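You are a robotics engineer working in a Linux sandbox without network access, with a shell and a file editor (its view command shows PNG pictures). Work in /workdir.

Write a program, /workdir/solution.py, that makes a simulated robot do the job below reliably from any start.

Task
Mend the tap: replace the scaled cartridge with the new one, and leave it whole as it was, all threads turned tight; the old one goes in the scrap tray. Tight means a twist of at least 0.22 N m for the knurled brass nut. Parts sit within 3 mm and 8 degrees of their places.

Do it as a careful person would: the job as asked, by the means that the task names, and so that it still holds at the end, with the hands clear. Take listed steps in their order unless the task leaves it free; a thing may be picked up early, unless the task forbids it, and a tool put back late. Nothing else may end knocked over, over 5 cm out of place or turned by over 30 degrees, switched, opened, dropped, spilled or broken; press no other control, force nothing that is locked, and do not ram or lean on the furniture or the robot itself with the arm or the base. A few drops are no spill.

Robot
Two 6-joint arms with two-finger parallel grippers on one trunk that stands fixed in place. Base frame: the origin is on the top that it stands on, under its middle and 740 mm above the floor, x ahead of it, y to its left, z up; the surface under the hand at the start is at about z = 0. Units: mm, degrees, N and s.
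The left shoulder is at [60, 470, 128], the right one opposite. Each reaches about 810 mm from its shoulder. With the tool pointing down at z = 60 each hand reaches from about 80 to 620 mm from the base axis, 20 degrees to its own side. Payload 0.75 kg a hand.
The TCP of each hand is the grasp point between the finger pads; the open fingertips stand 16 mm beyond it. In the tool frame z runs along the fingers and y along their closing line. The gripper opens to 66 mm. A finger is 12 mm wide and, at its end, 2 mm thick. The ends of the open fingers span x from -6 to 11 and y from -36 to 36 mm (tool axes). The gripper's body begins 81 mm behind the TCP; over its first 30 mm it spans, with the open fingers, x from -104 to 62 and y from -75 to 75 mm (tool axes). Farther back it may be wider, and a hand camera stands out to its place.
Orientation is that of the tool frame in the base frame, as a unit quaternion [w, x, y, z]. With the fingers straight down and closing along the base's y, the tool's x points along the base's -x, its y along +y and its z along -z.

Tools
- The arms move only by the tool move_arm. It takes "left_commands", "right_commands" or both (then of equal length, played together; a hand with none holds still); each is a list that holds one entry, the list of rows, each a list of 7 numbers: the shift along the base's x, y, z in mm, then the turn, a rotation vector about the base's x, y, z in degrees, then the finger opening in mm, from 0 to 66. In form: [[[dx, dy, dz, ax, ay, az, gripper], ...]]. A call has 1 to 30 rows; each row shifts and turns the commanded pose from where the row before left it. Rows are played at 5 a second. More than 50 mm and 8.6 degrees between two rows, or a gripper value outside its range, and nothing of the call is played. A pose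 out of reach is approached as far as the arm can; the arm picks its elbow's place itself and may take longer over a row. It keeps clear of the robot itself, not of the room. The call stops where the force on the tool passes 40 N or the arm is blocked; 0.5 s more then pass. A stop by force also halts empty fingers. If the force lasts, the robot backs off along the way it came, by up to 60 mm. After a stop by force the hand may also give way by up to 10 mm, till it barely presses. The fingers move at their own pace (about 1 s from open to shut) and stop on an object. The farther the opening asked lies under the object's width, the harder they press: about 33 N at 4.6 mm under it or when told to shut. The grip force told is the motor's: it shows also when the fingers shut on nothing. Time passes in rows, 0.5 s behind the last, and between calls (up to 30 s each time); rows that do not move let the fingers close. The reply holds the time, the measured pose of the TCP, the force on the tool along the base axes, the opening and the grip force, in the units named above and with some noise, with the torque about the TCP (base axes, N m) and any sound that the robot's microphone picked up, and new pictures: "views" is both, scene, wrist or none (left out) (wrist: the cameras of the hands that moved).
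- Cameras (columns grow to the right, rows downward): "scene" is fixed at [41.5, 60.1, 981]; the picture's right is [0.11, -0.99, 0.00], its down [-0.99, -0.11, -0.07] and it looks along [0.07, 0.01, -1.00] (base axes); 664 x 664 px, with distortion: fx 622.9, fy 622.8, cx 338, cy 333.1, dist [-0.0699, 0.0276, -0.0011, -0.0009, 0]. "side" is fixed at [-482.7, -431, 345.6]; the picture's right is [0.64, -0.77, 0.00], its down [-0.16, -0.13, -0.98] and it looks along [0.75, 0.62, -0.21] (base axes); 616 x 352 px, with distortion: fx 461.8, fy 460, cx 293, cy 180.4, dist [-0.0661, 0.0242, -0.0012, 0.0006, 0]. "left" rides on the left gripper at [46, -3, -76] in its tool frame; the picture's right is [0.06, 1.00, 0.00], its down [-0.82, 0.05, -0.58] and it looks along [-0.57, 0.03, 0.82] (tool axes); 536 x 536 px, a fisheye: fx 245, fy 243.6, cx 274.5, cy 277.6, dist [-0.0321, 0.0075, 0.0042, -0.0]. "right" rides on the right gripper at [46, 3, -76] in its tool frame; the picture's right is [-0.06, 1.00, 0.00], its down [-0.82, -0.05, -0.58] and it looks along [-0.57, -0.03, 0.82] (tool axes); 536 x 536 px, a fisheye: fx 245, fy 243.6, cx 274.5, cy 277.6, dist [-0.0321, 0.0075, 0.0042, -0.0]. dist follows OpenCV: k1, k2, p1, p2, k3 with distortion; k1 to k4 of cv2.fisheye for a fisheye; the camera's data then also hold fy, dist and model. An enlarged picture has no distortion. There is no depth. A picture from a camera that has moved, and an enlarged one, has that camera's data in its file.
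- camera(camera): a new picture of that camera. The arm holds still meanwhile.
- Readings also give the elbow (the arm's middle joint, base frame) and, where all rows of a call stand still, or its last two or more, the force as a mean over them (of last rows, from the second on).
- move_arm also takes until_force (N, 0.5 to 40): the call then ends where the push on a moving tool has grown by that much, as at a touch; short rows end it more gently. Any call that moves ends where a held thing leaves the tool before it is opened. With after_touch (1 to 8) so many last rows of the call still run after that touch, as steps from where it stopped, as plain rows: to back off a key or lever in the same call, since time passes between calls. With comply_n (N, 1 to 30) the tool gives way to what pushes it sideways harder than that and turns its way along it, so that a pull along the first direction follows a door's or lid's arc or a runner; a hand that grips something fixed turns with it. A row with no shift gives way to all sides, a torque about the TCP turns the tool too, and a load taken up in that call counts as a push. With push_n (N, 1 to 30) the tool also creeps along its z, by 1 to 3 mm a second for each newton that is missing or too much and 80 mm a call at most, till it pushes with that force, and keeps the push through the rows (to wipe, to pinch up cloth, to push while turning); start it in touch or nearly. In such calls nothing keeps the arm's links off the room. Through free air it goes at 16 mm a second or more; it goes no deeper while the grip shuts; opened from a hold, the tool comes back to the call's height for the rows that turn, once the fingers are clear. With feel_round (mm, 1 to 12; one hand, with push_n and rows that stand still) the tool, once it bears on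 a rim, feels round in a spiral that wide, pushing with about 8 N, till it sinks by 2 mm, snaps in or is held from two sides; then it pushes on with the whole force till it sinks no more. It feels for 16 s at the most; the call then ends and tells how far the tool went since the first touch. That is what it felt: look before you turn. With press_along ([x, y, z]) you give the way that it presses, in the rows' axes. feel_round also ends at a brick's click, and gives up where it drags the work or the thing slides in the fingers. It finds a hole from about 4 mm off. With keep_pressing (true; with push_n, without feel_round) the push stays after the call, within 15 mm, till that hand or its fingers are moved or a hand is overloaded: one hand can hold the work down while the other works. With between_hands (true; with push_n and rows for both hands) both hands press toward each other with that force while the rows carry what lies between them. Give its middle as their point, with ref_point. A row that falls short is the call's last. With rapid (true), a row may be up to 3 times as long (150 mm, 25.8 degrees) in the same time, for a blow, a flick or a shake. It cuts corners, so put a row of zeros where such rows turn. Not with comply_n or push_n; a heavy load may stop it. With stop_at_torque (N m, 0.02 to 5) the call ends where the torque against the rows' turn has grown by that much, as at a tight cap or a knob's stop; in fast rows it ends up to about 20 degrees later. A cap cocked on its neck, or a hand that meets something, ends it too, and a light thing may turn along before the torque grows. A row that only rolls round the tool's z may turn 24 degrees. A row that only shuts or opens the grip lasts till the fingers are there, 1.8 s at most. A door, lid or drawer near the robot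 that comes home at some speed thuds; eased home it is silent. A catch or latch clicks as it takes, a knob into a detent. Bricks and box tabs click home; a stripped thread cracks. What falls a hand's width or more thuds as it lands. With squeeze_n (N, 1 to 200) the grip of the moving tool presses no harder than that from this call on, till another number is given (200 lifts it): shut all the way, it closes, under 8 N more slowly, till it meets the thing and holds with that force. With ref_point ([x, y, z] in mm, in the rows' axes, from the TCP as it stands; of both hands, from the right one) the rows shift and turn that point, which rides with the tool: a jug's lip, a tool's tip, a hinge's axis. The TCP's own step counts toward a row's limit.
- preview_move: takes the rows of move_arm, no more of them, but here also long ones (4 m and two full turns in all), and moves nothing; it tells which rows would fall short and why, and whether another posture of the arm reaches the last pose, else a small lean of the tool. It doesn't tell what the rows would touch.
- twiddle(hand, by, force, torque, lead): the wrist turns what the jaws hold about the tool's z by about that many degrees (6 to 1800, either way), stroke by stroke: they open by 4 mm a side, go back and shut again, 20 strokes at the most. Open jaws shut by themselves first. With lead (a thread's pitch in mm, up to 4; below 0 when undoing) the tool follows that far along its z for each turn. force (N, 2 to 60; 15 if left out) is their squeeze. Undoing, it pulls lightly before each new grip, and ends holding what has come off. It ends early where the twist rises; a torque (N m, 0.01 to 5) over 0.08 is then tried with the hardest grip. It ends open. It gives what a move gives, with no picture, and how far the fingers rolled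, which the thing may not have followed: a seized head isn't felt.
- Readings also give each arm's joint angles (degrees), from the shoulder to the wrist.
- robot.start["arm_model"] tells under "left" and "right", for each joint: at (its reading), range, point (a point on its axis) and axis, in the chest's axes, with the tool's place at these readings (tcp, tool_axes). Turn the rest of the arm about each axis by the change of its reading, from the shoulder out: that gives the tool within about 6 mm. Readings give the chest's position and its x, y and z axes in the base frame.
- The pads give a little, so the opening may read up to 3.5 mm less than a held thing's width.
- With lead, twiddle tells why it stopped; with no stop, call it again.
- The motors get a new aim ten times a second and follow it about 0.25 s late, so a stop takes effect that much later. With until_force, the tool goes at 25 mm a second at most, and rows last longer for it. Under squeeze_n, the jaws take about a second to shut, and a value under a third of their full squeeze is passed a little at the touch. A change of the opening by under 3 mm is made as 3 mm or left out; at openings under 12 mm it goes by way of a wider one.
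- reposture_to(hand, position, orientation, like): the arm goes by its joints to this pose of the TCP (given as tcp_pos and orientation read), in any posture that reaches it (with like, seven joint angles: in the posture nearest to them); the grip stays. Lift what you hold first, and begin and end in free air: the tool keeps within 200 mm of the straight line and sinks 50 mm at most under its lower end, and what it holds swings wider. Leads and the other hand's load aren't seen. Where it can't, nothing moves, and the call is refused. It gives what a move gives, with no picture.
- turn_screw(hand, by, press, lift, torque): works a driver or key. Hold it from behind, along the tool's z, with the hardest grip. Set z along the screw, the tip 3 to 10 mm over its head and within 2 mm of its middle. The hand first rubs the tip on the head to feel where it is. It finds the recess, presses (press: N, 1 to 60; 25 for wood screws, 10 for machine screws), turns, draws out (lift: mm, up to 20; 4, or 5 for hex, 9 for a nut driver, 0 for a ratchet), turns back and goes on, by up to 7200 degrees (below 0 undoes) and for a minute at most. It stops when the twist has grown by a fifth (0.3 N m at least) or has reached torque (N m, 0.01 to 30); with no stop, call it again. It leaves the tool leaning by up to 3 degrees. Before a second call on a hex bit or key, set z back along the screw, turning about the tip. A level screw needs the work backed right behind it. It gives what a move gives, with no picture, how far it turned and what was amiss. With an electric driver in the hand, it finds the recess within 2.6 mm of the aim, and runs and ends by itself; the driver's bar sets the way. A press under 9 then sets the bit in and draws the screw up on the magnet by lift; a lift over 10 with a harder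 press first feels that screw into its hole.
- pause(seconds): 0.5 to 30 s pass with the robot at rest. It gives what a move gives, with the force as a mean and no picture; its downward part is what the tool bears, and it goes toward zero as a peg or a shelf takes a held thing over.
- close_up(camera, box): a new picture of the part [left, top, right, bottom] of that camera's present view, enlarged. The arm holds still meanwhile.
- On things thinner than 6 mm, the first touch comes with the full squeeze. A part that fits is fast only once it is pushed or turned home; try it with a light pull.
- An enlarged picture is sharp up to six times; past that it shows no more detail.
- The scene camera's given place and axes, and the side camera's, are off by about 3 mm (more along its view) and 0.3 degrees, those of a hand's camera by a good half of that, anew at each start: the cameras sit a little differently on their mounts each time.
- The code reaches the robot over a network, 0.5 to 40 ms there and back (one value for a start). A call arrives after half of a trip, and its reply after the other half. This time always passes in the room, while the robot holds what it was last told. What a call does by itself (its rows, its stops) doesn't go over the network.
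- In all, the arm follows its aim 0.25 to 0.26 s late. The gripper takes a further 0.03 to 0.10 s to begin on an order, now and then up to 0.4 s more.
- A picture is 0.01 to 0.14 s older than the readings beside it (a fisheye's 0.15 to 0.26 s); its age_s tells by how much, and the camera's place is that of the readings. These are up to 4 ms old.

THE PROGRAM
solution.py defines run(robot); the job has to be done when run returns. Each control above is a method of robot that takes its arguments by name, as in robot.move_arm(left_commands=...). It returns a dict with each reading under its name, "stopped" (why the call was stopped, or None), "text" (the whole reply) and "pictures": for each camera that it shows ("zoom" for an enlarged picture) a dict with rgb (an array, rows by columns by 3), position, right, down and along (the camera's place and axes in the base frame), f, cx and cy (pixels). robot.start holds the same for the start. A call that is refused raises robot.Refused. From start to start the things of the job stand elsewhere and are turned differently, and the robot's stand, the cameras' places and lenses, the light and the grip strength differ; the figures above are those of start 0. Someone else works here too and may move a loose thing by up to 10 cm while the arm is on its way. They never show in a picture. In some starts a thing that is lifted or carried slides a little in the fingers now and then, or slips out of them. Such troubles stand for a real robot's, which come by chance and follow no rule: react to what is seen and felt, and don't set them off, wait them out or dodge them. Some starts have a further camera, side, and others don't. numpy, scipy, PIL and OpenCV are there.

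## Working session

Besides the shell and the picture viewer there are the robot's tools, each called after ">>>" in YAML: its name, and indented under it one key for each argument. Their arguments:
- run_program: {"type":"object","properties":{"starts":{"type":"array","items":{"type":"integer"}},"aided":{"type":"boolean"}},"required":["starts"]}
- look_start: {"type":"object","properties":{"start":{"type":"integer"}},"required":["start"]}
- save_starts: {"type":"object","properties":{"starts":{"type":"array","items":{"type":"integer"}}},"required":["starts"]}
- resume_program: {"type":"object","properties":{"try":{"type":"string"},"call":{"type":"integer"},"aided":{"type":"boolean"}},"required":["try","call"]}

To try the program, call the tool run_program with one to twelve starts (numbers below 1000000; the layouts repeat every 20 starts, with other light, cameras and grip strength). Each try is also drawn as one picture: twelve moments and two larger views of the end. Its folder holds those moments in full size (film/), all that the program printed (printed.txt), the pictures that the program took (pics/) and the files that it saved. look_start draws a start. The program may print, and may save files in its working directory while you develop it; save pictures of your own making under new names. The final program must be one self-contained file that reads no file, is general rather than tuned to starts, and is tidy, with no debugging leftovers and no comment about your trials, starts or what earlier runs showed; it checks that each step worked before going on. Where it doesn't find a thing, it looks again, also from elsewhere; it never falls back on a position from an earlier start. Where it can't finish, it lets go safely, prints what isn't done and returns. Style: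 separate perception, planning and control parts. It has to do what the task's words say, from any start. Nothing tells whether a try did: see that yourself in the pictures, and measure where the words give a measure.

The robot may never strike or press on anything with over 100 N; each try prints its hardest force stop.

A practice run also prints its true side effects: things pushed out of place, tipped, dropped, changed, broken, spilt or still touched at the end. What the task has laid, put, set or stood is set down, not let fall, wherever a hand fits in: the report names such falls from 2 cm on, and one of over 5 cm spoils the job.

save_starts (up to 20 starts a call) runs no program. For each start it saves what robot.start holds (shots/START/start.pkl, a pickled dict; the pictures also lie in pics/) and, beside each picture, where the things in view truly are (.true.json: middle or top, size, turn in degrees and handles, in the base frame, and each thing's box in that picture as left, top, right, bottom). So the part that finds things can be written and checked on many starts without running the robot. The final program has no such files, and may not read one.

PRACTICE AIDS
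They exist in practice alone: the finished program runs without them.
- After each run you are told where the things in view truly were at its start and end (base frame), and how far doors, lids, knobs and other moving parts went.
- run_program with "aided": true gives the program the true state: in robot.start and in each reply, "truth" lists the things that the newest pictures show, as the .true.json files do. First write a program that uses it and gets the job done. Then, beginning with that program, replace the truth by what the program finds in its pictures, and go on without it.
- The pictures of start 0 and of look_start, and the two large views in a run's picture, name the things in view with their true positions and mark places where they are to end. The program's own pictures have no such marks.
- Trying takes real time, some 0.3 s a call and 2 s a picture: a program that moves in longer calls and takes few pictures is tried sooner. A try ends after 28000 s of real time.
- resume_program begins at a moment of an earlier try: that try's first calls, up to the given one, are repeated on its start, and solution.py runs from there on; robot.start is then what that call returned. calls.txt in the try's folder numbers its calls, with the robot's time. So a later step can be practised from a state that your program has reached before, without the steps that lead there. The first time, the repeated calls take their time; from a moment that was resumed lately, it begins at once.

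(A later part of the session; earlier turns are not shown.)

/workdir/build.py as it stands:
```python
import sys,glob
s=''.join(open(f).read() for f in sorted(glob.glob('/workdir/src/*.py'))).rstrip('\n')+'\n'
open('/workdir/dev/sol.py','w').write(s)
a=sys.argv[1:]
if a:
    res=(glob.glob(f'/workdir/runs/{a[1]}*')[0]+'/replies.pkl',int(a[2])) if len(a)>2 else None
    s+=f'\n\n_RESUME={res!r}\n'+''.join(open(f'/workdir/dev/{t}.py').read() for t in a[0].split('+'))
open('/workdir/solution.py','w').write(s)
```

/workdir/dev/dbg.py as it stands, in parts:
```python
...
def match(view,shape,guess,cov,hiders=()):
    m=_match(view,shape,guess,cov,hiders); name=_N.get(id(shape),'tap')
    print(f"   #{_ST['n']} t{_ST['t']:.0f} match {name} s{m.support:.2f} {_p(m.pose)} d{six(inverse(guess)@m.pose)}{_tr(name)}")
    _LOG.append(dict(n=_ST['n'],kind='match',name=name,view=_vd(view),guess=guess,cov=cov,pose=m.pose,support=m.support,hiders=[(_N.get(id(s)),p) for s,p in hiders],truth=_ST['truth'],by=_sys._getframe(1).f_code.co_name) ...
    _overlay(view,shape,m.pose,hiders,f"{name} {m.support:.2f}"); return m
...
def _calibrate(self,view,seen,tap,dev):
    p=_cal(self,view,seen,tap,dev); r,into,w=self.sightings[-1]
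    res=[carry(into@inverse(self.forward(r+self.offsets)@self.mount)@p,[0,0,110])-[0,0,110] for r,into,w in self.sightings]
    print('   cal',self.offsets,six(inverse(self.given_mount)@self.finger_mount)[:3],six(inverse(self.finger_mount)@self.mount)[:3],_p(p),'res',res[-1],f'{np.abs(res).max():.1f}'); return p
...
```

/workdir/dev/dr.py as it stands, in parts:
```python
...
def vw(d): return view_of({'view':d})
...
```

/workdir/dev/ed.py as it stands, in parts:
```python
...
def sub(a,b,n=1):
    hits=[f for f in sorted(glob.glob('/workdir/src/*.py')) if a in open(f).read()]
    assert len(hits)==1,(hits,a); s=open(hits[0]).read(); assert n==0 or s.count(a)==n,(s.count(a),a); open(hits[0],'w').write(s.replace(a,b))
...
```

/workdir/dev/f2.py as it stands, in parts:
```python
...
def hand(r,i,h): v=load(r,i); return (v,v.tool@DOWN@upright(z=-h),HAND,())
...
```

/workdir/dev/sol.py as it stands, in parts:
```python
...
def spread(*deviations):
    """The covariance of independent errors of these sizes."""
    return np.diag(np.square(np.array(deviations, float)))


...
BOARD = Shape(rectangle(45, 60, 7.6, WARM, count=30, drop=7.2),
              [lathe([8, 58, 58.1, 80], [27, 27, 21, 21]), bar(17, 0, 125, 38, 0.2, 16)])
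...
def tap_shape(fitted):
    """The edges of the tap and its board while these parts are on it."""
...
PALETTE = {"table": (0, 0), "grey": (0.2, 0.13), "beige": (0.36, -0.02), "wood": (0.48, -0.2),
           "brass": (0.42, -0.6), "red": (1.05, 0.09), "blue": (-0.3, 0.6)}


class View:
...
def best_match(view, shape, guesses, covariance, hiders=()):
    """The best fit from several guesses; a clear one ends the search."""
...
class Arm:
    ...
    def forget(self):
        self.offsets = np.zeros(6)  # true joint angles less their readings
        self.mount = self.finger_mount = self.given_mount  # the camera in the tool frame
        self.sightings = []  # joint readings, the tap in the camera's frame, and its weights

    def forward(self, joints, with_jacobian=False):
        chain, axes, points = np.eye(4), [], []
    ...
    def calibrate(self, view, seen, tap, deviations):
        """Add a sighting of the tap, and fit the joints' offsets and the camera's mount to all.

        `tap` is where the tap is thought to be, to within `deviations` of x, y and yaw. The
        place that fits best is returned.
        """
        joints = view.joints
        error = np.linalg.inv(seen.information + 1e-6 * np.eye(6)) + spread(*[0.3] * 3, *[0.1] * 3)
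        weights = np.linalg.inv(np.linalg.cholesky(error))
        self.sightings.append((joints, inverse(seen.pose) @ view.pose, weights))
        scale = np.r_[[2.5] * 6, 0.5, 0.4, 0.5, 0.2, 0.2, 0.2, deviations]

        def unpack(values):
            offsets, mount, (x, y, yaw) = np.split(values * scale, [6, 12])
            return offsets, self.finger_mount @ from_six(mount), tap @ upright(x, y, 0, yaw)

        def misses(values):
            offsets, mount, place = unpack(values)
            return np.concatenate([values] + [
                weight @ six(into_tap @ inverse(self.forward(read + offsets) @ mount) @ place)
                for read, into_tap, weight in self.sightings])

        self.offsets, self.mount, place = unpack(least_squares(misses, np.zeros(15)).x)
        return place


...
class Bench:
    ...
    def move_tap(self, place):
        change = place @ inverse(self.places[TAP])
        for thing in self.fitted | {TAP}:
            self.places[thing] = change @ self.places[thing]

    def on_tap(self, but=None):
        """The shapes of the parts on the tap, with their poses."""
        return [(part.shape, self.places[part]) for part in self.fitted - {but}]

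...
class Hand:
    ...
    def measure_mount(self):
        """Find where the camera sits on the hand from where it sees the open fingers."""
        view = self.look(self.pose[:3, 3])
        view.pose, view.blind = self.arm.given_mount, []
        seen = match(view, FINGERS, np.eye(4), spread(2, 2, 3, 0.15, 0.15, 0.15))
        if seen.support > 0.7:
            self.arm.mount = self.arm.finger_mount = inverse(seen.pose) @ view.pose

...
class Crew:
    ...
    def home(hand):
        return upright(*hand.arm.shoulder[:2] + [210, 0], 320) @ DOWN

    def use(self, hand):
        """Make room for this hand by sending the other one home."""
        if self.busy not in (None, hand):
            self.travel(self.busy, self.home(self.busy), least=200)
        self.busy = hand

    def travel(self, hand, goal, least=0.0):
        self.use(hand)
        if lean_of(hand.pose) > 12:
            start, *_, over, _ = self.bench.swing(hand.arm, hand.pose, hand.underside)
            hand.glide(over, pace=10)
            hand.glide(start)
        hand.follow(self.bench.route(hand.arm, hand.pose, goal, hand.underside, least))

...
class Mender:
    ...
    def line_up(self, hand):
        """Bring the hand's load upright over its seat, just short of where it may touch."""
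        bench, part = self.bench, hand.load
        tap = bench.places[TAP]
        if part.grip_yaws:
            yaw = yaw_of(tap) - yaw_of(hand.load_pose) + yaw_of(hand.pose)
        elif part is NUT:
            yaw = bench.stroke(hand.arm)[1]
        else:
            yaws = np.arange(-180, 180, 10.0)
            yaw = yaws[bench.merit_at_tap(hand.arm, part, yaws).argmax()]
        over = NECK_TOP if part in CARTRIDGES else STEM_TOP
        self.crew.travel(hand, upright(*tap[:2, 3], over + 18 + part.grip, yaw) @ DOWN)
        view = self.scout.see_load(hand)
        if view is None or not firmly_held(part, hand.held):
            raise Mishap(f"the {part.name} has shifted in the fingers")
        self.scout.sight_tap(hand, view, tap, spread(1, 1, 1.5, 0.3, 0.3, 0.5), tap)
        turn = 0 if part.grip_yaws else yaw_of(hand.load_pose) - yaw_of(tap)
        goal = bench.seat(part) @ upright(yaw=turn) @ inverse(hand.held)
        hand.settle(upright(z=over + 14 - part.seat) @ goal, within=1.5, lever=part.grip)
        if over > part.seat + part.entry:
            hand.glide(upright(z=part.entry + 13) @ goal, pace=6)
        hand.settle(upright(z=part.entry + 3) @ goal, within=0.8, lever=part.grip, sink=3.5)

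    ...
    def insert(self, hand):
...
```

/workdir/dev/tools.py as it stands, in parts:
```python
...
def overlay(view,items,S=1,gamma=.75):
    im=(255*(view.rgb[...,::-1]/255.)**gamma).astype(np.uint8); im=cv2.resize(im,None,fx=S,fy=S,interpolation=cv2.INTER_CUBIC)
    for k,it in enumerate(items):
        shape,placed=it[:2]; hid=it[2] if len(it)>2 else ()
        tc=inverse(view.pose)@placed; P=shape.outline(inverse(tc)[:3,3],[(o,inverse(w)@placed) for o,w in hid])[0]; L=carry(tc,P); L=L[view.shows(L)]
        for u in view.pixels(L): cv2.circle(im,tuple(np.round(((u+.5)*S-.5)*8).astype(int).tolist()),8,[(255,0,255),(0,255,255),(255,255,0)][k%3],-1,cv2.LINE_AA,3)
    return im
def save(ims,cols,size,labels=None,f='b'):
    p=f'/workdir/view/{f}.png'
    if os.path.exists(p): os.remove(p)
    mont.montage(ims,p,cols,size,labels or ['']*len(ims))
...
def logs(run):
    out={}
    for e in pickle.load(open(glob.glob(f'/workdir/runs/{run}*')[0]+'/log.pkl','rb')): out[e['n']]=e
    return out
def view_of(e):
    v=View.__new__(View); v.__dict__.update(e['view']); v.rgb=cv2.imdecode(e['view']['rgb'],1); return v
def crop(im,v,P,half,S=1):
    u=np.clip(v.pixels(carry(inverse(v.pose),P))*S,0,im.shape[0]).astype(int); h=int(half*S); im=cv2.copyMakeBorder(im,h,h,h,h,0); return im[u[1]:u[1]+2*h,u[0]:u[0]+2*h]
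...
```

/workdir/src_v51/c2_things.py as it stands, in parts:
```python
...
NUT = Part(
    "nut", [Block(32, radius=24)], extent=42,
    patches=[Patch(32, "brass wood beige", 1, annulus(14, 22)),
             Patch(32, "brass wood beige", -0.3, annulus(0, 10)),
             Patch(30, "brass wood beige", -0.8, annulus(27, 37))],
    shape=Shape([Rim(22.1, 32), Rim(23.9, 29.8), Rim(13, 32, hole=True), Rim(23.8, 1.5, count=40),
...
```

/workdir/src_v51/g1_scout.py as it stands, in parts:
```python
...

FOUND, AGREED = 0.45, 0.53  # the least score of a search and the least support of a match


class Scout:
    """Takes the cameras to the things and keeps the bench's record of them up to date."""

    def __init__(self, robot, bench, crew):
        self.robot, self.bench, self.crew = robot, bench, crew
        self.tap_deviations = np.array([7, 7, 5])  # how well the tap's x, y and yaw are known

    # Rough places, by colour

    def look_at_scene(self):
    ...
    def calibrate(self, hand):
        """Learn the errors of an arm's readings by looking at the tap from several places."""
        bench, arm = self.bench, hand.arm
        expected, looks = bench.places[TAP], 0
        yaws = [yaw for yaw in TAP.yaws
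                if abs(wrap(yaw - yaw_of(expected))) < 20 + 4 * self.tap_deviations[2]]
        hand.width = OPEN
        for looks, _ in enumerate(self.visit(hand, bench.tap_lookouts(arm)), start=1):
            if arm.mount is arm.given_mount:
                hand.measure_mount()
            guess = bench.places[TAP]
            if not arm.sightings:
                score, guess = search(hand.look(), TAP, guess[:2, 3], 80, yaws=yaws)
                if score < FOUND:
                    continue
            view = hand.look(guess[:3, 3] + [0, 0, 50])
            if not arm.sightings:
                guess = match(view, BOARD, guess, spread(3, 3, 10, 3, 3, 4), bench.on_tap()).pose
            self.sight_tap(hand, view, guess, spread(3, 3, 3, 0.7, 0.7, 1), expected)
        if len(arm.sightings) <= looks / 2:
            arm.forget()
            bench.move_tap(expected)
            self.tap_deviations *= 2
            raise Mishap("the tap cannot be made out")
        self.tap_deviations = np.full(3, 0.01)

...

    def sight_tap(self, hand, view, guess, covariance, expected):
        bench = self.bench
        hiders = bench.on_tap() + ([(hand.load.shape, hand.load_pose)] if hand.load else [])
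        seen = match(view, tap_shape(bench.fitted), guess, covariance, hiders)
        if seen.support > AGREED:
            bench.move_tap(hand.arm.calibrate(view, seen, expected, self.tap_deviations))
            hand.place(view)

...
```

```bash
cd /workdir; rm -rf src_v52; cp -r src src_v52; cd dev; cat ed.py; cat > e.py <<'EOF'
from ed import *
sub('''        self.sightings = []  # joint readings, the tap in the camera's frame, and its weights
''','''        self.sightings = []  # joint readings, the tap in the camera's frame, and its weights
        self.tap = None  # the place of the tap that agrees best with them
''')
sub('''        `tap` is where the tap is thought to be, to within `deviations` of x, y and yaw. The
        place that fits best is returned.
''','''        `tap` is where the tap is thought to be, to within `deviations` of x, y and yaw.
''')
sub('''        self.offsets, self.mount, place = unpack(least_squares(misses, np.zeros(15)).x)
        return place
''','''        self.offsets, self.mount, self.tap = unpack(least_squares(misses, np.zeros(15)).x)
''')
sub('''        if seen.support > 0.7:
            self.arm.mount =''','''        if seen.support > AGREED:
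            self.arm.mount =''')
sub('''FOUND, AGREED = 0.45, 0.53  # the least score of a search and the least support of a match


class Scout:''','''
class Scout:''')
sub('''           "brass": (0.42, -0.6), "red": (1.05, 0.09), "blue": (-0.3, 0.6)}
''','''           "brass": (0.42, -0.6), "red": (1.05, 0.09), "blue": (-0.3, 0.6)}
FOUND, AGREED = 0.45, 0.53  # the least score of a search and the least support of a match
''')
sub('''        """Make room for this hand by sending the other one home."""
        if self.busy not in (None, hand):
            self.travel(self.busy, self.home(self.busy), least=200)
        self.busy = hand
''','''        """Send the other hand home, and take the tap to be where this one has seen it."""
        if self.busy not in (None, hand):
            self.travel(self.busy, self.home(self.busy), least=200)
        self.busy = hand
        if hand and hand.arm.sightings:
            self.bench.move_tap(hand.arm.tap)
''')
sub('''            if arm.mount is arm.given_mount:''','''            if arm.finger_mount is arm.given_mount:''')
sub('''            if not arm.sightings:
                guess = match(view, BOARD, guess, spread(3, 3, 10, 3, 3, 4), bench.on_tap()).pose
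            self.sight_tap(hand, view, guess, spread(3, 3, 3, 0.7, 0.7, 1), expected)
''','''            board = match(view, BOARD, guess, spread(4, 4, 10, 3, 3, 4), bench.on_tap()).pose
            guesses = [guess, board] if arm.sightings else [board]
            self.sight_tap(hand, view, guesses, spread(3, 3, 3, 0.7, 0.7, 1), expected)
''')
sub('''        self.tap_deviations = np.full(3, 0.01)''','''        self.tap_deviations = np.array([1, 1, 2])''')
sub('''    def sight_tap(self, hand, view, guess, covariance, expected):''','''    def sight_tap(self, hand, view, guesses, covariance, expected):''')
sub('''        seen = match(view, tap_shape(bench.fitted), guess, covariance, hiders)
        if seen.support > AGREED:
            bench.move_tap(hand.arm.calibrate(view, seen, expected, self.tap_deviations))
''','''        seen = best_match(view, tap_shape(bench.fitted), guesses, covariance, hiders)
        if seen.support > AGREED:
            hand.arm.calibrate(view, seen, expected, self.tap_deviations)
            bench.move_tap(hand.arm.tap)
''')
sub('''self.scout.sight_tap(hand, view, tap, spread''','''self.scout.sight_tap(hand, view, [tap], spread''')
EOF
python e.py; sed -i 's/    p=_cal(self,view,seen,tap,dev); r,into,w/    _cal(self,view,seen,tap,dev); p=self.tap; r,into,w/' dbg.py; cd ..; head -8 src/g1_scout.py; diff -r src src_v52 | wc -l; awk 'length>100' src/*.py; python build.py dbg; python -c "import sys; sys.path.insert(0,'dev'); import sol"
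```

```text
import glob
def sub(a,b,n=1):
    hits=[f for f in sorted(glob.glob('/workdir/src/*.py')) if a in open(f).read()]
    assert len(hits)==1,(hits,a); s=open(hits[0]).read(); assert n==0 or s.count(a)==n,(s.count(a),a); open(hits[0],'w').write(s.replace(a,b))
def redo(start,end,new):
    """replace from `start` up to (not including) the next `end`"""
    hits=[f for f in sorted(glob.glob('/workdir/src/*.py')) if start in open(f).read()]
    assert len(hits)==1,(hits,start); s=open(hits[0]).read(); assert s.count(start)==1,start; i=s.index(start); j=s.index(end,i+len(start)) if end else len(s); open(hits[0],'w').write(s[:i]+new+s[j:])
# ======================================================================================
# The job: looking for things
# ======================================================================================


class Scout:
    """Takes the cameras to the things and keeps the bench's record of them up to date."""

67
```

```bash
cd /workdir; sed -i '4d' src/g1_scout.py; head -7 src/g1_scout.py; python build.py dbg
```

```text
# ======================================================================================
# The job: looking for things
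# ======================================================================================

class Scout:
    """Takes the cameras to the things and keeps the bench's record of them up to date."""
```

>>> run_program:
  starts: [141,152,153,154,155,156,157,158,159,160,161,181]

```text
start 141: the program ran to its end; ended at 609 s after 353 calls; force stops 0; side effects: none; picture: runs/057_start141/film.png
truly, at the start (base frame, mm): cartridge middle [251.0, -23.0, 43.0], turned 18.0 degrees; chrome dome cover middle [121.0, 0.0, 87.0], turned -180.0 degrees; chrome tap lever middle [121.0, 32.0, 135.0], turned 180.0 degrees; scrap tray top [68.0, -247.0, 4.0], turned -55.0 degrees; tap leaflet middle [428.0, 90.0, 133.0], turned -96.0 degrees; scrap tray middle [68.0, -247.0, 15.0], turned -55.0 degrees
truly, at the end (base frame, mm): cartridge middle [121.0, -1.0, 91.0], turned 180.0 degrees; chrome dome cover middle [121.0, 0.0, 87.0], turned -179.0 degrees; chrome tap lever middle [122.0, 32.0, 135.0], turned 179.0 degrees; scaled cartridge middle [67.0, -250.0, 47.0], turned -180.0 degrees; scrap tray top [68.0, -247.0, 4.0], turned -55.0 degrees; scrap tray middle [68.0, -247.0, 15.0], turned -55.0 degrees
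The tap is mended.

start 152: the program ran to its end; ended at 588 s after 355 calls; force stops 0; side effects: none; picture: runs/057_start152/film.png
truly, at the start (base frame, mm): cartridge middle [285.0, 149.0, 43.0], turned -146.0 degrees; chrome dome cover middle [171.0, 100.0, 87.0], turned -180.0 degrees; chrome tap lever middle [171.0, 132.0, 135.0], turned 180.0 degrees; scrap tray top [112.0, -143.0, 4.0], turned -68.0 degrees; tap leaflet middle [468.0, 133.0, 133.0], turned -95.0 degrees
truly, at the end (base frame, mm): cartridge middle [171.0, 99.0, 91.0], turned 178.0 degrees; chrome dome cover middle [171.0, 100.0, 87.0], turned 172.0 degrees; chrome tap lever middle [171.0, 132.0, 135.0], turned 179.0 degrees; scaled cartridge middle [110.0, -144.0, 47.0], turned 171.0 degrees; scrap tray top [112.0, -143.0, 4.0], turned -68.0 degrees
The tap is mended.

start 153: the program ran to its end; ended at 567 s after 363 calls; force stops 0; side effects: none; picture: runs/057_start153/film.png
truly, at the start (base frame, mm): cartridge middle [174.0, 118.0, 43.0], turned 171.0 degrees; chrome dome cover middle [271.0, 100.0, 87.0], turned -180.0 degrees; chrome tap lever middle [271.0, 132.0, 135.0], turned -180.0 degrees; scrap tray top [288.0, -104.0, 4.0], turned 24.0 degrees; scrap tray middle [288.0, -104.0, 15.0], turned 24.0 degrees; tap leaflet middle [507.0, 155.0, 133.0], turned -90.0 degrees
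truly, at the end (base frame, mm): cartridge middle [271.0, 99.0, 91.0], turned -180.0 degrees; chrome dome cover middle [271.0, 100.0, 87.0], turned -179.0 degrees; chrome tap lever middle [270.0, 132.0, 135.0], turned -179.0 degrees; scaled cartridge middle [285.0, -106.0, 47.0], turned 150.0 degrees; scrap tray top [288.0, -104.0, 4.0], turned 24.0 degrees
The tap is mended.

start 154: the program ran to its end; ended at 615 s after 378 calls; force stops 0; side effects: none; picture: runs/057_start154/film.png
truly, at the start (base frame, mm): cartridge middle [385.0, -82.0, 43.0], turned -154.0 degrees; chrome dome cover middle [271.0, 0.0, 87.0], turned -180.0 degrees; chrome tap lever middle [271.0, 32.0, 135.0], turned 180.0 degrees; scrap tray top [249.0, -162.0, 4.0], turned 5.0 degrees; scrap tray middle [249.0, -162.0, 15.0], turned 5.0 degrees; tap leaflet middle [528.0, 210.0, 133.0], turned -88.0 degrees
truly, at the end (base frame, mm): cartridge middle [271.0, -2.0, 91.0], turned 179.0 degrees; chrome dome cover middle [271.0, 0.0, 87.0], turned 178.0 degrees; chrome tap lever middle [271.0, 32.0, 135.0], turned 179.0 degrees; scaled cartridge middle [248.0, -166.0, 47.0], turned 149.0 degrees; scrap tray top [249.0, -162.0, 4.0], turned 5.0 degrees; tap leaflet middle [528.0, 210.0, 133.0], turned -88.0 degrees; scrap tray middle [249.0, -162.0, 15.0], turned 5.0 degrees
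The tap is mended.

start 155: the program ran to its end; ended at 727 s after 337 calls; force stops 0; side effects: none; picture: runs/057_start155/film.png
truly, at the start (base frame, mm): cartridge middle [106.0, -45.0, 43.0], turned 159.0 degrees; chrome dome cover middle [221.0, 50.0, 87.0], turned -180.0 degrees; chrome tap lever middle [221.0, 82.0, 135.0], turned 180.0 degrees; scrap tray top [276.0, -107.0, 4.0], turned -94.0 degrees; scrap tray middle [276.0, -107.0, 15.0], turned -94.0 degrees; tap leaflet middle [463.0, 78.0, 133.0], turned -89.0 degrees
truly, at the end (base frame, mm): cartridge middle [221.0, 49.0, 91.0], turned -179.0 degrees; red clamp ring middle [220.0, 50.0, 94.0], turned -179.0 degrees; knurled brass nut middle [351.0, -85.0, 24.0], turned -170.0 degrees; chrome dome cover middle [88.0, 121.0, 29.0], turned 161.0 degrees; chrome tap lever middle [213.0, 295.0, 18.0], turned -159.0 degrees; scaled cartridge middle [271.0, -112.0, 47.0], turned 150.0 degrees; scrap tray top [270.0, -109.0, 4.0], turned -91.0 degrees
  the left arm stopped: stopped in row 13 (left hand): the held thing left the tool; the commanded pose is now the measured one
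Stopped: the nut is nowhere to be seen. Not done: fit the nut; fit the dome cover; fit the lever; move the hands clear.

start 156: the program ran to its end; ended at 874 s after 507 calls; force stops 0; side effects: none; picture: runs/057_start156/film.png
truly, at the start (base frame, mm): cartridge middle [332.0, -26.0, 43.0], turned -69.0 degrees; chrome dome cover middle [271.0, 50.0, 87.0], turned -180.0 degrees; chrome tap lever middle [271.0, 82.0, 135.0], turned -180.0 degrees; scrap tray top [190.0, -223.0, 4.0], turned -89.0 degrees; scrap tray middle [190.0, -223.0, 15.0], turned -89.0 degrees; tap leaflet middle [655.0, 32.0, 133.0], turned -86.0 degrees
truly, at the end (base frame, mm): cartridge middle [271.0, 48.0, 91.0], turned 180.0 degrees; chrome dome cover middle [271.0, 50.0, 87.0], turned -175.0 degrees; chrome tap lever middle [271.0, 82.0, 135.0], turned -180.0 degrees; scaled cartridge middle [189.0, -225.0, 47.0], turned 149.0 degrees; scrap tray top [190.0, -223.0, 4.0], turned -89.0 degrees; scrap tray middle [190.0, -223.0, 15.0], turned -89.0 degrees
  the left arm stopped: stopped in row 5 (left hand): the held thing left the tool; the commanded pose is now the measured one
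  the ring is not between the fingers as it should be
  the right arm stopped: stopped in row 5 (right hand): the held thing left the tool; the commanded pose is now the measured one
The tap is mended.

start 157: the program ran to its end; ended at 611 s after 376 calls; force stops 0; side effects: none; picture: runs/057_start157/film.png
truly, at the start (base frame, mm): cartridge middle [45.0, 216.0, 43.0], turned 125.0 degrees; chrome dome cover middle [121.0, 100.0, 87.0], turned -180.0 degrees; chrome tap lever middle [121.0, 132.0, 135.0], turned 180.0 degrees; scrap tray top [46.0, -159.0, 4.0], turned -62.0 degrees; tap leaflet middle [501.0, 192.0, 133.0], turned -85.0 degrees
truly, at the end (base frame, mm): cartridge middle [121.0, 99.0, 91.0], turned 179.0 degrees; chrome dome cover middle [121.0, 100.0, 87.0], turned -179.0 degrees; chrome tap lever middle [120.0, 132.0, 135.0], turned -179.0 degrees; scaled cartridge middle [46.0, -162.0, 47.0], turned 179.0 degrees; scrap tray top [46.0, -159.0, 4.0], turned -62.0 degrees; tap leaflet middle [501.0, 192.0, 133.0], turned -85.0 degrees
The tap is mended.

start 158: the program ran to its end; ended at 600 s after 371 calls; force stops 0; side effects: none; picture: runs/057_start158/film.png
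truly, at the start (base frame, mm): cartridge middle [284.0, 207.0, 43.0], turned 99.0 degrees; chrome dome cover middle [221.0, 50.0, 87.0], turned -180.0 degrees; chrome tap lever middle [221.0, 82.0, 135.0], turned -180.0 degrees; scrap tray top [187.0, -234.0, 4.0], turned -67.0 degrees; scrap tray middle [187.0, -234.0, 15.0], turned -67.0 degrees; tap leaflet middle [575.0, 178.0, 133.0], turned -78.0 degrees
truly, at the end (base frame, mm): cartridge middle [221.0, 49.0, 91.0], turned 179.0 degrees; chrome dome cover middle [221.0, 50.0, 87.0], turned 177.0 degrees; chrome tap lever middle [222.0, 82.0, 135.0], turned 179.0 degrees; scaled cartridge middle [186.0, -234.0, 47.0], turned 151.0 degrees; scrap tray top [187.0, -234.0, 4.0], turned -67.0 degrees; scrap tray middle [187.0, -234.0, 15.0], turned -67.0 degrees
The tap is mended.

start 159: the program ran to its end; ended at 649 s after 402 calls; force stops 0; side effects: none; picture: runs/057_start159/film.png
truly, at the start (base frame, mm): cartridge middle [330.0, 35.0, 43.0], turned 45.0 degrees; chrome dome cover middle [221.0, 100.0, 87.0], turned -180.0 degrees; chrome tap lever middle [221.0, 132.0, 135.0], turned -180.0 degrees; scrap tray top [274.0, -94.0, 4.0], turned 179.0 degrees; scrap tray middle [274.0, -94.0, 15.0], turned 179.0 degrees; tap leaflet middle [528.0, 119.0, 133.0], turned -108.0 degrees
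truly, at the end (base frame, mm): cartridge middle [221.0, 99.0, 91.0], turned 176.0 degrees; chrome dome cover middle [221.0, 100.0, 87.0], turned 170.0 degrees; chrome tap lever middle [220.0, 132.0, 135.0], turned -178.0 degrees; scaled cartridge middle [272.0, -96.0, 47.0], turned 150.0 degrees; scrap tray top [274.0, -94.0, 4.0], turned 179.0 degrees
The tap is mended.

start 160: the program ran to its end; ended at 577 s after 339 calls; force stops 0; side effects: none; picture: runs/057_start160/film.png
truly, at the start (base frame, mm): cartridge middle [201.0, -24.0, 43.0], turned 81.0 degrees; chrome dome cover middle [121.0, 50.0, 87.0], turned -180.0 degrees; chrome tap lever middle [121.0, 82.0, 135.0], turned 180.0 degrees; scrap tray top [183.0, -117.0, 4.0], turned -2.0 degrees; tap leaflet middle [416.0, 16.0, 133.0], turned -100.0 degrees; scrap tray middle [183.0, -117.0, 15.0], turned -2.0 degrees
truly, at the end (base frame, mm): cartridge middle [121.0, 48.0, 91.0], turned 180.0 degrees; chrome dome cover middle [121.0, 50.0, 87.0], turned -170.0 degrees; chrome tap lever middle [120.0, 82.0, 135.0], turned -178.0 degrees; scaled cartridge middle [182.0, -125.0, 47.0], turned 159.0 degrees; scrap tray top [183.0, -117.0, 4.0], turned -2.0 degrees
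The tap is mended.

start 161: the program ran to its end; ended at 600 s after 368 calls; force stops 0; side effects: none; picture: runs/057_start161/film.png
truly, at the start (base frame, mm): cartridge middle [251.0, -23.0, 43.0], turned 18.0 degrees; chrome dome cover middle [121.0, 0.0, 87.0], turned -180.0 degrees; chrome tap lever middle [121.0, 32.0, 135.0], turned 180.0 degrees; scrap tray top [68.0, -247.0, 4.0], turned -55.0 degrees; tap leaflet middle [428.0, 90.0, 133.0], turned -96.0 degrees; scrap tray middle [68.0, -247.0, 15.0], turned -55.0 degrees
truly, at the end (base frame, mm): cartridge middle [121.0, -1.0, 91.0], turned 178.0 degrees; chrome dome cover middle [121.0, 0.0, 87.0], turned -179.0 degrees; chrome tap lever middle [121.0, 32.0, 135.0], turned -180.0 degrees; scaled cartridge middle [65.0, -248.0, 47.0], turned -180.0 degrees; scrap tray top [68.0, -247.0, 4.0], turned -55.0 degrees; scrap tray middle [68.0, -247.0, 15.0], turned -55.0 degrees
The tap is mended.

start 181: the program ran to its end; ended at 620 s after 372 calls; force stops 0; side effects: none; picture: runs/057_start181/film.png
truly, at the start (base frame, mm): cartridge middle [251.0, -23.0, 43.0], turned 18.0 degrees; chrome dome cover middle [121.0, 0.0, 87.0], turned -180.0 degrees; chrome tap lever middle [121.0, 32.0, 135.0], turned -180.0 degrees; scrap tray top [68.0, -247.0, 4.0], turned -55.0 degrees; tap leaflet middle [428.0, 90.0, 133.0], turned -96.0 degrees; scrap tray middle [68.0, -247.0, 15.0], turned -55.0 degrees
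truly, at the end (base frame, mm): cartridge middle [121.0, -2.0, 91.0], turned -180.0 degrees; chrome dome cover middle [121.0, 0.0, 87.0], turned -175.0 degrees; chrome tap lever middle [121.0, 32.0, 135.0], turned 179.0 degrees; scaled cartridge middle [67.0, -248.0, 47.0], turned -179.0 degrees; scrap tray top [68.0, -247.0, 4.0], turned -55.0 degrees; scrap tray middle [68.0, -247.0, 15.0], turned -55.0 degrees
The tap is mended.
```

```bash
cd /workdir; awk '/^fit the nut/{f=1} f' runs/057_start155/log.txt | cut -c1-200; tail -5 runs/057_start155/trace.txt | cut -c1-200; cat src/d3_fallen.py
```

```text
fit the nut
   #114 t400 search nut (None,25) s0.79 [279.6 199.9   0.6] y-0.0 t0.0
   #115 t400 match nut s0.78 [281.1 198.9   0.5] y160.3 t0.1 d[-1.7  0.4 -0.1 -0.1  0.1 -0. ]
    c261 settle x1 [282.5 199.6  66.8] y-9 o65.5 M0.09 miss [-1.4 -0.7 -0.4 -0.1  0.4 -0.6]
    c263 settle x1 [280.8 198.   27.6] y-10 o65.5 M-0.03 miss [ 0.3  1.  -0.1  0.2 -0.1  0.1]
    c264 set_fingers[0.0] x1 [281.2 198.6  27.4] y-10 o46.5 M0.06 under [281.2 198.6   0.4]
    c266 t410.5 !! stopped in row 13 (left hand): the held thing left the tool; the commanded pose is now the measured one / None {}
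  the left arm stopped: stopped in row 13 (left hand): the held thing left the tool; the commanded pose is now the measured one
    c267 set_fingers[0.0] x1 [218.6  63.1 174. ] y16 o0.0 M-0.05 under [218.7  63.1 147. ]
    c269 set_fingers[20.0] x1 [218.   64.9 175.2] y15 o19.9 M-0.04 under [218.   65.1 148.2]
   #116 t418 match nut s0.43 [211.   44.2  68.8] y-1.1 t0.9 d[ 0.  -0.3 -3.2 -0.6 -0.6 -0. ]
   #117 t418 match nut s0.50 [211.8  43.8  69.3] y-1.1 t2.9 d[ 0.8 -0.8 -2.7 -1.9 -2.3  0. ]
   #118 t418 match nut s0.50 [211.8  43.8  69.6] y-1.1 t3.0 d[ 0.8 -0.7 -7.4 -1.9 -2.3  0. ]
   #119 t418 match nut s0.35 [212.   42.2  72.5] y-1.1 t1.7 d[ 1.  -2.3 -9.5 -0.1 -1.7 -0. ]
   #120 t418 match nut s0.32 [213.6  44.9  85.2] y-1.1 t2.3 d[ 2.6  0.3 -1.8 -1.8 -1.4  0. ]
   #121 t418 match nut s0.26 [212.7  42.3  91.7] y-0.9 t5.8 d[ 1.8 -2.2 -0.3  2.8 -5.1 -0. ]
   #122 t418 match nut s0.26 [213.   43.8  99.5] y-1.1 t2.1 d[ 2.  -0.7  2.5  1.9  0.9 -0. ]
   #123 t435 !! likeness nut at [342.6 -88.9  20. ] s0.17 mid[337.1 -85.9  16.3] t96
   #124 t470 !! likeness nut at [211.   44.6 100. ] s0.11 mid[209.8  42.3  67.9] t10
   #125 t496 !! likeness nut at [218.6  63.1  20. ] s0.11 mid[235.6  51.6  24.9] t105
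   #126 t520 !! likeness nut at [266.6  59.1  20. ] s0.03 mid[238.3  50.4  22.2] t98
   #127 t555 !! likeness nut at [206.6 -76.9  20. ] s-0.08 mid[231.6 -49.6  16.4] t77
   #128 t577 !! likeness nut at [106.6 -40.9  20. ] s-0.07 mid[146.1  14.4  11.7] t66
   #129 t605 !! likeness nut at [226.6 -24.9  20. ] s-0.04 mid[184.3   4.4  -1.1] t102
   #130 t631 !! likeness nut at [ 210.6 -172.9   20. ] s-0.09 mid[ 226.8 -171.9   12.2] t94
   #131 t682 !! likeness nut at [ 270.6 -160.9   20. ] s-0.07 mid[ 302.6 -164.6   18.4] t74
Stopped: the nut is nowhere to be seen. Not done: fit the nut; fit the dome cover; fit the lever; move the hands clear.
    c333 set_fingers[66.0] x1 [231.6 259.  274.2] y20 o65.8 M-0.07
    c335 set_fingers[85.8] x1 [231.6 259.9 274.1] y20 o65.8 M-0.03
c333 t720.6 l n2 [0. 0. 0. 0. 0. 0.] w66  -> [240.  265.6 272.9] F[ 2.9 -2.   2.8] Mz-0.07 o65.8  
c334 t721.3 l n1 [0.  0.  2.5 0.  0.  0. ] w66  -> [240.  266.4 272.8] F[ 0.2 -1.4  0.2] Mz-0.03 o65.8  
c335 t722.2 l n2 [0. 0. 0. 0. 0. 0.] w66  -> [240.  266.5 272.8] F[ 0.8 -1.5 -0.2] Mz-0.03 o65.8  
c336 t723.4 l n3 [0. 0. 0. 0. 0. 0.] w66  -> [240.  266.5 272.9] F[ 0.6 -1.6 -1. ] Mz-0.05 o65.8  
c337 t726.5 l n13 [ 32.6 212.   44.    2.7   2.9 -19.6] w66  -> [269.4 479.1 317.6] F[-2.3  0.3 -3.3] Mz0.08 o65.8  
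def clues(view, part, near, before, allowed):
    """The middles of blots of a part's colour, the clearest and nearest first.

    `before` is an earlier view from the same place, which shows the blots that are not new.
    """
    grid = level_grid(near, 380, 4, 20)
    colours = part.patches[0].colours
    blots = view.sample(view.share(colours), grid)
    if before:
        old = before.sample(before.share(colours), grid)
        change = np.abs(view.sample(view.chroma, grid) - before.sample(before.chroma, grid))[..., 2]
        blots = np.maximum(blots - cv2.dilate(old, None), 0) + 0.3 * np.clip(change - 0.15, 0, 0.5)
    blots = blots * allowed(grid)
    score = cv2.GaussianBlur(blots, (0, 0), 4) - cv2.GaussianBlur(blots, (0, 0), 12)
    peaks = (score > 0.03) & (score == cv2.dilate(score, np.ones((19, 19))))
    score /= 1 + np.square((grid[..., :2] - near) / 250).sum(axis=-1)
    return list(grid[peaks][np.argsort(-score[peaks])])


class Likeness:
    """Finds a part in any attitude near a point, by the edges and colours of several views."""

    def __init__(self, views, part, point, hiders):
        self.views, self.part, self.point, self.hiders = views, part, point, hiders
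        self.colours = [view.share(part.colours) for view in views]
        self.scales = [view.focal[0] / np.linalg.norm(point - view.pose[:3, 3]) for view in views]
        self.edges = None

    def tolerate(self, miss):
        self.edges = [view.edge_maps(miss * scale) for view, scale in zip(self.views, self.scales)]

    def judge(self, placed, shifts):
        """The best of these shifts of a pose: its score, that per outline point, and the pose."""
        part, scores, count = self.part, np.zeros(len(shifts)), 150.0
        hiders = [(shape, inverse(where) @ placed) for shape, where in self.hiders]
        for view, edges, colours, scale in zip(self.views, self.edges, self.colours, self.scales):
            to_camera = inverse(view.pose) @ placed
            points, tangents, *_ = part.contour.outline(inverse(to_camera)[:3, 3], hiders)
            shown = view.shows(carry(to_camera, points))
            outline, ahead, body, middle = (view.pixels(carry(to_camera, each)) for each in (
                points[shown], (points + tangents)[shown], part.body[:60], part.middle))
            moves = view.pixels(carry(to_camera, part.middle + shifts @ placed[:3, :3])) - middle
            along = (ahead - outline) @ [1j, -1]
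            facing = np.round(np.angle(along, deg=True) / 15).astype(int) % 12
            near = edges[(facing, *indices(view, outline + moves[:, None]))]
            colour = colours[indices(view, body + moves[:, None])].mean(axis=1, keepdims=True)
            gains = near * np.minimum(0.4 + 1.5 * colour, 1) + 0.2 * colour - 0.35
            scores += gains @ np.abs(along) / scale
            count += np.abs(along).sum() / scale
        best = scores.argmax()
        return scores[best], scores[best] / count, pose(shifts[best]) @ placed

    def polish(self, placed, size):
        """The best pose within about `size` mm and degrees of this one."""
        shifts = cube(size / 2, size / 4, np.array([-1, 0, 1]) * size / 3)
        best, centred = self.judge(placed, shifts), pose(self.part.middle)
        for turn in np.random.default_rng(size).normal(0, 0.6 * size, (16, 3)):
            trial = self.judge(best[2] @ centred @ pose(turn=turn) @ inverse(centred), shifts)
            best = trial if trial[0] > best[0] else best
        return best

    def find(self, on_tap):
        """The likeliest pose of the part on the tap or on the table: its score and the pose."""
        part, found = self.part, []
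        shifts = cube(30, 3, np.arange(0, 55, 9) if on_tap else (0, 8))
        self.tolerate(2.5)
        for tilt, yaws in attitudes(part):
            placed = pose(turn=(0, tilt, 0)) @ pose(-part.middle)
            z = part.seat + part.middle[2] if on_tap else -carry(placed, part.body)[:, 2].min()
            if abs(tilt) < 65 or not on_tap:
                trials = [self.judge(upright(*self.point[:2], z, yaw) @ placed, shifts)
                          for yaw in yaws]
                found += sorted(trials, key=SCORE, reverse=True)[:2]
        for keep, size, miss in ((16, 8, 2), (8, 5, 1.5), (4, 3, 1.2)):
            self.tolerate(miss)
            found.sort(key=SCORE, reverse=True)
            found = [self.polish(each[2], size) for each in found[:keep]]
        return max(found, key=SCORE)[1:]


def indices(view, pixels):
    """The rows and the columns of the picture that are nearest to these places in it."""
    return tuple(np.moveaxis(np.clip(np.round(pixels), 0, view.size - 1).astype(int), -1, 0)[::-1])


def cube(reach, step, heights):
    return np.vstack([level_grid((0, 0), reach, step, z).reshape(-1, 3) for z in heights])


def attitudes(part):
    """Tilts about the y axis, each with yaws, that cover the ways in which a part may rest."""
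    if part is LEVER:
        return [(tilt, range(0, 360, 10)) for tilt in range(-150, 181, 30)]
    return [(tilt, np.linspace(0, 360, max(int(24 * np.sin(np.radians(tilt))), 1), endpoint=False))
            for tilt in range(0, 91 if part is RING else 181, 15)]
```

View /workdir/runs/057_start155/film.png

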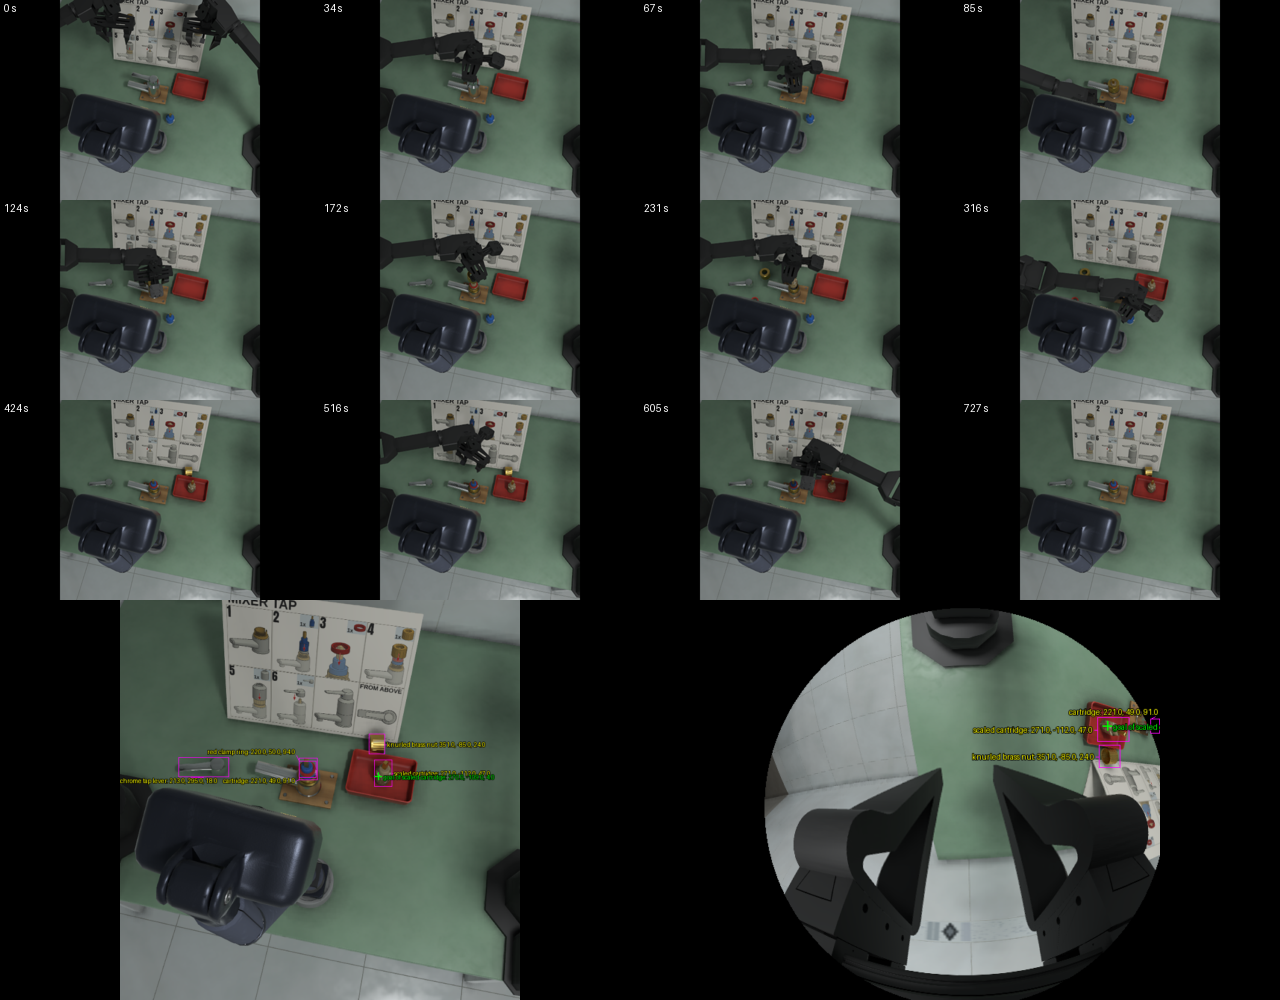

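```bash
cd /workdir/dev; grep -E "search (leaflet|tap|scrap)|cal " ../runs/057_start155/log.txt | cut -c1-170 | head -20; grep -n "^LEAFLET" -A12 ../src/c2_things.py; grep -n "^TRAY" -A8 ../src/c2_things.py; grep -n "class Block" -A25 ../src/c1_shapes.py; cat > c4.py <<'EOF'
from dr import *
L=logs('057_start155'); e=L[123]
V=[vw(v) for v in e['views']]
ims=[overlay(v,[(NUT.contour,e['pose'])],1) for v in V]
sc=[x for x in L.values() if x['kind']=='search' and x['name']=='leaflet'][0]
ims.append(crop(overlay(view_of(sc),[(NUT.contour,e['pose'])],3),view_of(sc),[340,-85,20],90,3))
save(ims,3,560)
print(e['pose'])
EOF
python c4.py
```

```text
   #0 t7 search leaflet (radial,330) s0.94 [358.7  72.    0. ] y-87.0 t0.0
   #1 t7 search tap (radial,420) s0.80 [212.  40.   0.] y-0.0 t0.0
   #2 t7 search scrap tray (radial,420) s0.97 [ 268.  -113.7    0. ] y88.0 t0.0
   #5 t17 search tap (fisheye,80) s0.64 [224.  56.   0.] y-0.0 t0.0
   cal [ 0.1  0.  -0.5  2.2 -0.1  0.4] [ 0.3 -0.6  0.2] [-0.  0. -0.] [212.4  41.1   0. ] y-2.4 t0.0 res [ 0. -0. -0.] 0.0
   cal [ 0.4 -0.3 -0.1  2.4 -0.4  1.8] [ 0.3 -0.6  0.2] [-0.  0. -0.] [212.2  41.7   0. ] y-1.2 t0.0 res [0.1 0.4 0.1] 0.4
   cal [ 0.4 -0.2 -0.2  2.5 -0.2  1.8] [ 0.3 -0.6  0.2] [-0.2 -0.1 -0.2] [211.7  42.7   0. ] y-1.1 t0.0 res [ 0.1 -0.3 -0. ] 0.8
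   cal [ 0.3 -0.3 -0.   2.7 -0.1  1.7] [ 0.3 -0.6  0.2] [ 0.4 -0.3 -0.5] [211.   44.5   0. ] y-1.0 t0.0 res [ 0.4 -0.4  0. ] 1.2
   #16 t40 search scrap tray (radial,130) s0.97 [ 268.  -113.7    0. ] y88.0 t0.0
   #22 t72 search scrap tray (radial,130) s0.97 [ 268.  -113.7    0. ] y88.0 t0.0
   #28 t172 search scrap tray (radial,130) s0.97 [ 268.  -113.7    0. ] y88.0 t0.0
   #35 t202 search scrap tray (radial,130) s0.97 [ 268.  -113.7    0. ] y88.0 t0.0
   #40 t218 search scrap tray (radial,130) s0.97 [ 268.  -113.7    0. ] y88.0 t0.0
   #43 t230 search scrap tray (radial,130) s0.97 [ 268.  -113.7    0. ] y88.0 t0.0
   #51 t256 search tap (fisheye,80) s0.90 [227.   44.5   0. ] y-0.0 t0.0
   cal [ 1.3 -1.8  2.4  0.8 -0.8  1.2] [-1.7 -0.8  1.6] [ 0. -0. -0.] [211.1  44.6   0. ] y0.2 t0.0 res [-0.1 -0.1 -0. ] 0.1
   cal [ 1.2 -1.4  1.7  0.9 -0.3  1. ] [-1.7 -0.8  1.6] [-0.  -0.2  0. ] [211.4  45.5   0. ] y0.4 t0.0 res [-0.2 -0.5  0.3] 1.0
   #61 t282 search scrap tray (fisheye,130) s0.80 [ 264.3 -110.     0. ] y88.0 t0.0
   cal [ 0.3 -0.2 -0.1  2.7 -0.1  1.6] [ 0.3 -0.6  0.2] [ 0.5 -0.3 -0.4] [211.   44.5   0. ] y-1.1 t0.0 res [ 0.6 -0.2 -0.5] 1.4
   cal [ 0.3 -0.3 -0.1  2.7 -0.1  1.6] [ 0.3 -0.6  0.2] [ 0.5 -0.3 -0.4] [211.   44.6   0. ] y-1.1 t0.0 res [-0.   0.1  0.1] 1.4
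7:LEAFLET = Thing(
8-    "leaflet", [Block(270, half_width=210, far=400, slope=1.5),
9-                Block(270, half_width=240, near=60, far=400, slope=3)],
10-    extent=260, yaws=range(-150, -29, 3),
11-    patches=[Patch(15, "white", 0.5, box(205, 0, 20)), Patch(70, "white", 0.5, box(205, 25, 45)),
12-             Patch(0, "white", -0.6, box(205, -30, -5)),
13-             Patch(40, "white", -0.4, without(box(245, 5, 35), box(215, 0, 40)))])
14-
15-TRAY = Thing(
16-    "scrap tray", [Block(4, half_width=75, near=-55, far=55),
17-                   Block(30, radius=4, half_width=71, near=-51, far=51, hollow=True)],
18-    extent=110, yaws=range(0, 180, 4),
19-    patches=[Patch(28, "red", 1, box(74, -54, 54)),
15:TRAY = Thing(
16-    "scrap tray", [Block(4, half_width=75, near=-55, far=55),
17-                   Block(30, radius=4, half_width=71, near=-51, far=51, hollow=True)],
18-    extent=110, yaws=range(0, 180, 4),
19-    patches=[Patch(28, "red", 1, box(74, -54, 54)),
20-             Patch(25, "red", -1, without(box(88, -68, 68), box(77, -57, 57)))])
21-
22-TAP = Thing(
23-    "tap", [Block(12, half_width=45, near=-60, far=60), Block(80, radius=29),
162:class Block:
163-    """Room that a thing takes up: a rounded rectangle in plan, and its height."""
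164-    top: float
165-    radius: float = 0.0
166-    half_width: float = 0.0
167-    near: float = 0.0
168-    far: float = 0.0
169-    hollow: bool = False  # whether only its outline stands so high
170-    slope: float = 0.0  # if not 0, its near side leans back and rises so steeply
171-
172-    def distance(self, x, y):
173-        aside, beyond = np.abs(x) - self.half_width, np.maximum(self.near - y, y - self.far)
174-        if self.hollow:
175-            return np.abs(np.maximum(aside, beyond)) - self.radius
176-        return np.hypot(np.maximum(aside, 0), np.maximum(beyond, 0)) - self.radius
177-
178-    def heights(self, x, y, margin, base):
179-        """How high it reaches within `margin` of these points when it stands on `base`."""
180-        ramp = self.slope * (y - self.near + margin) if self.slope else np.inf
181-        return (base + np.minimum(self.top, ramp)) * (self.distance(x, y) < margin)
182-
183-
184-@dataclass(eq=False, repr=False)
185-class Thing:
186-    """A thing on the bench. Its frame stands upright in the middle of its underside."""
187-    name: str
[[ -0.03   0.98   0.21 335.62]
 [  0.11   0.21  -0.97 -69.76]
 [ -0.99  -0.    -0.11  18.04]
 [  0.     0.     0.     1.  ]]
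```

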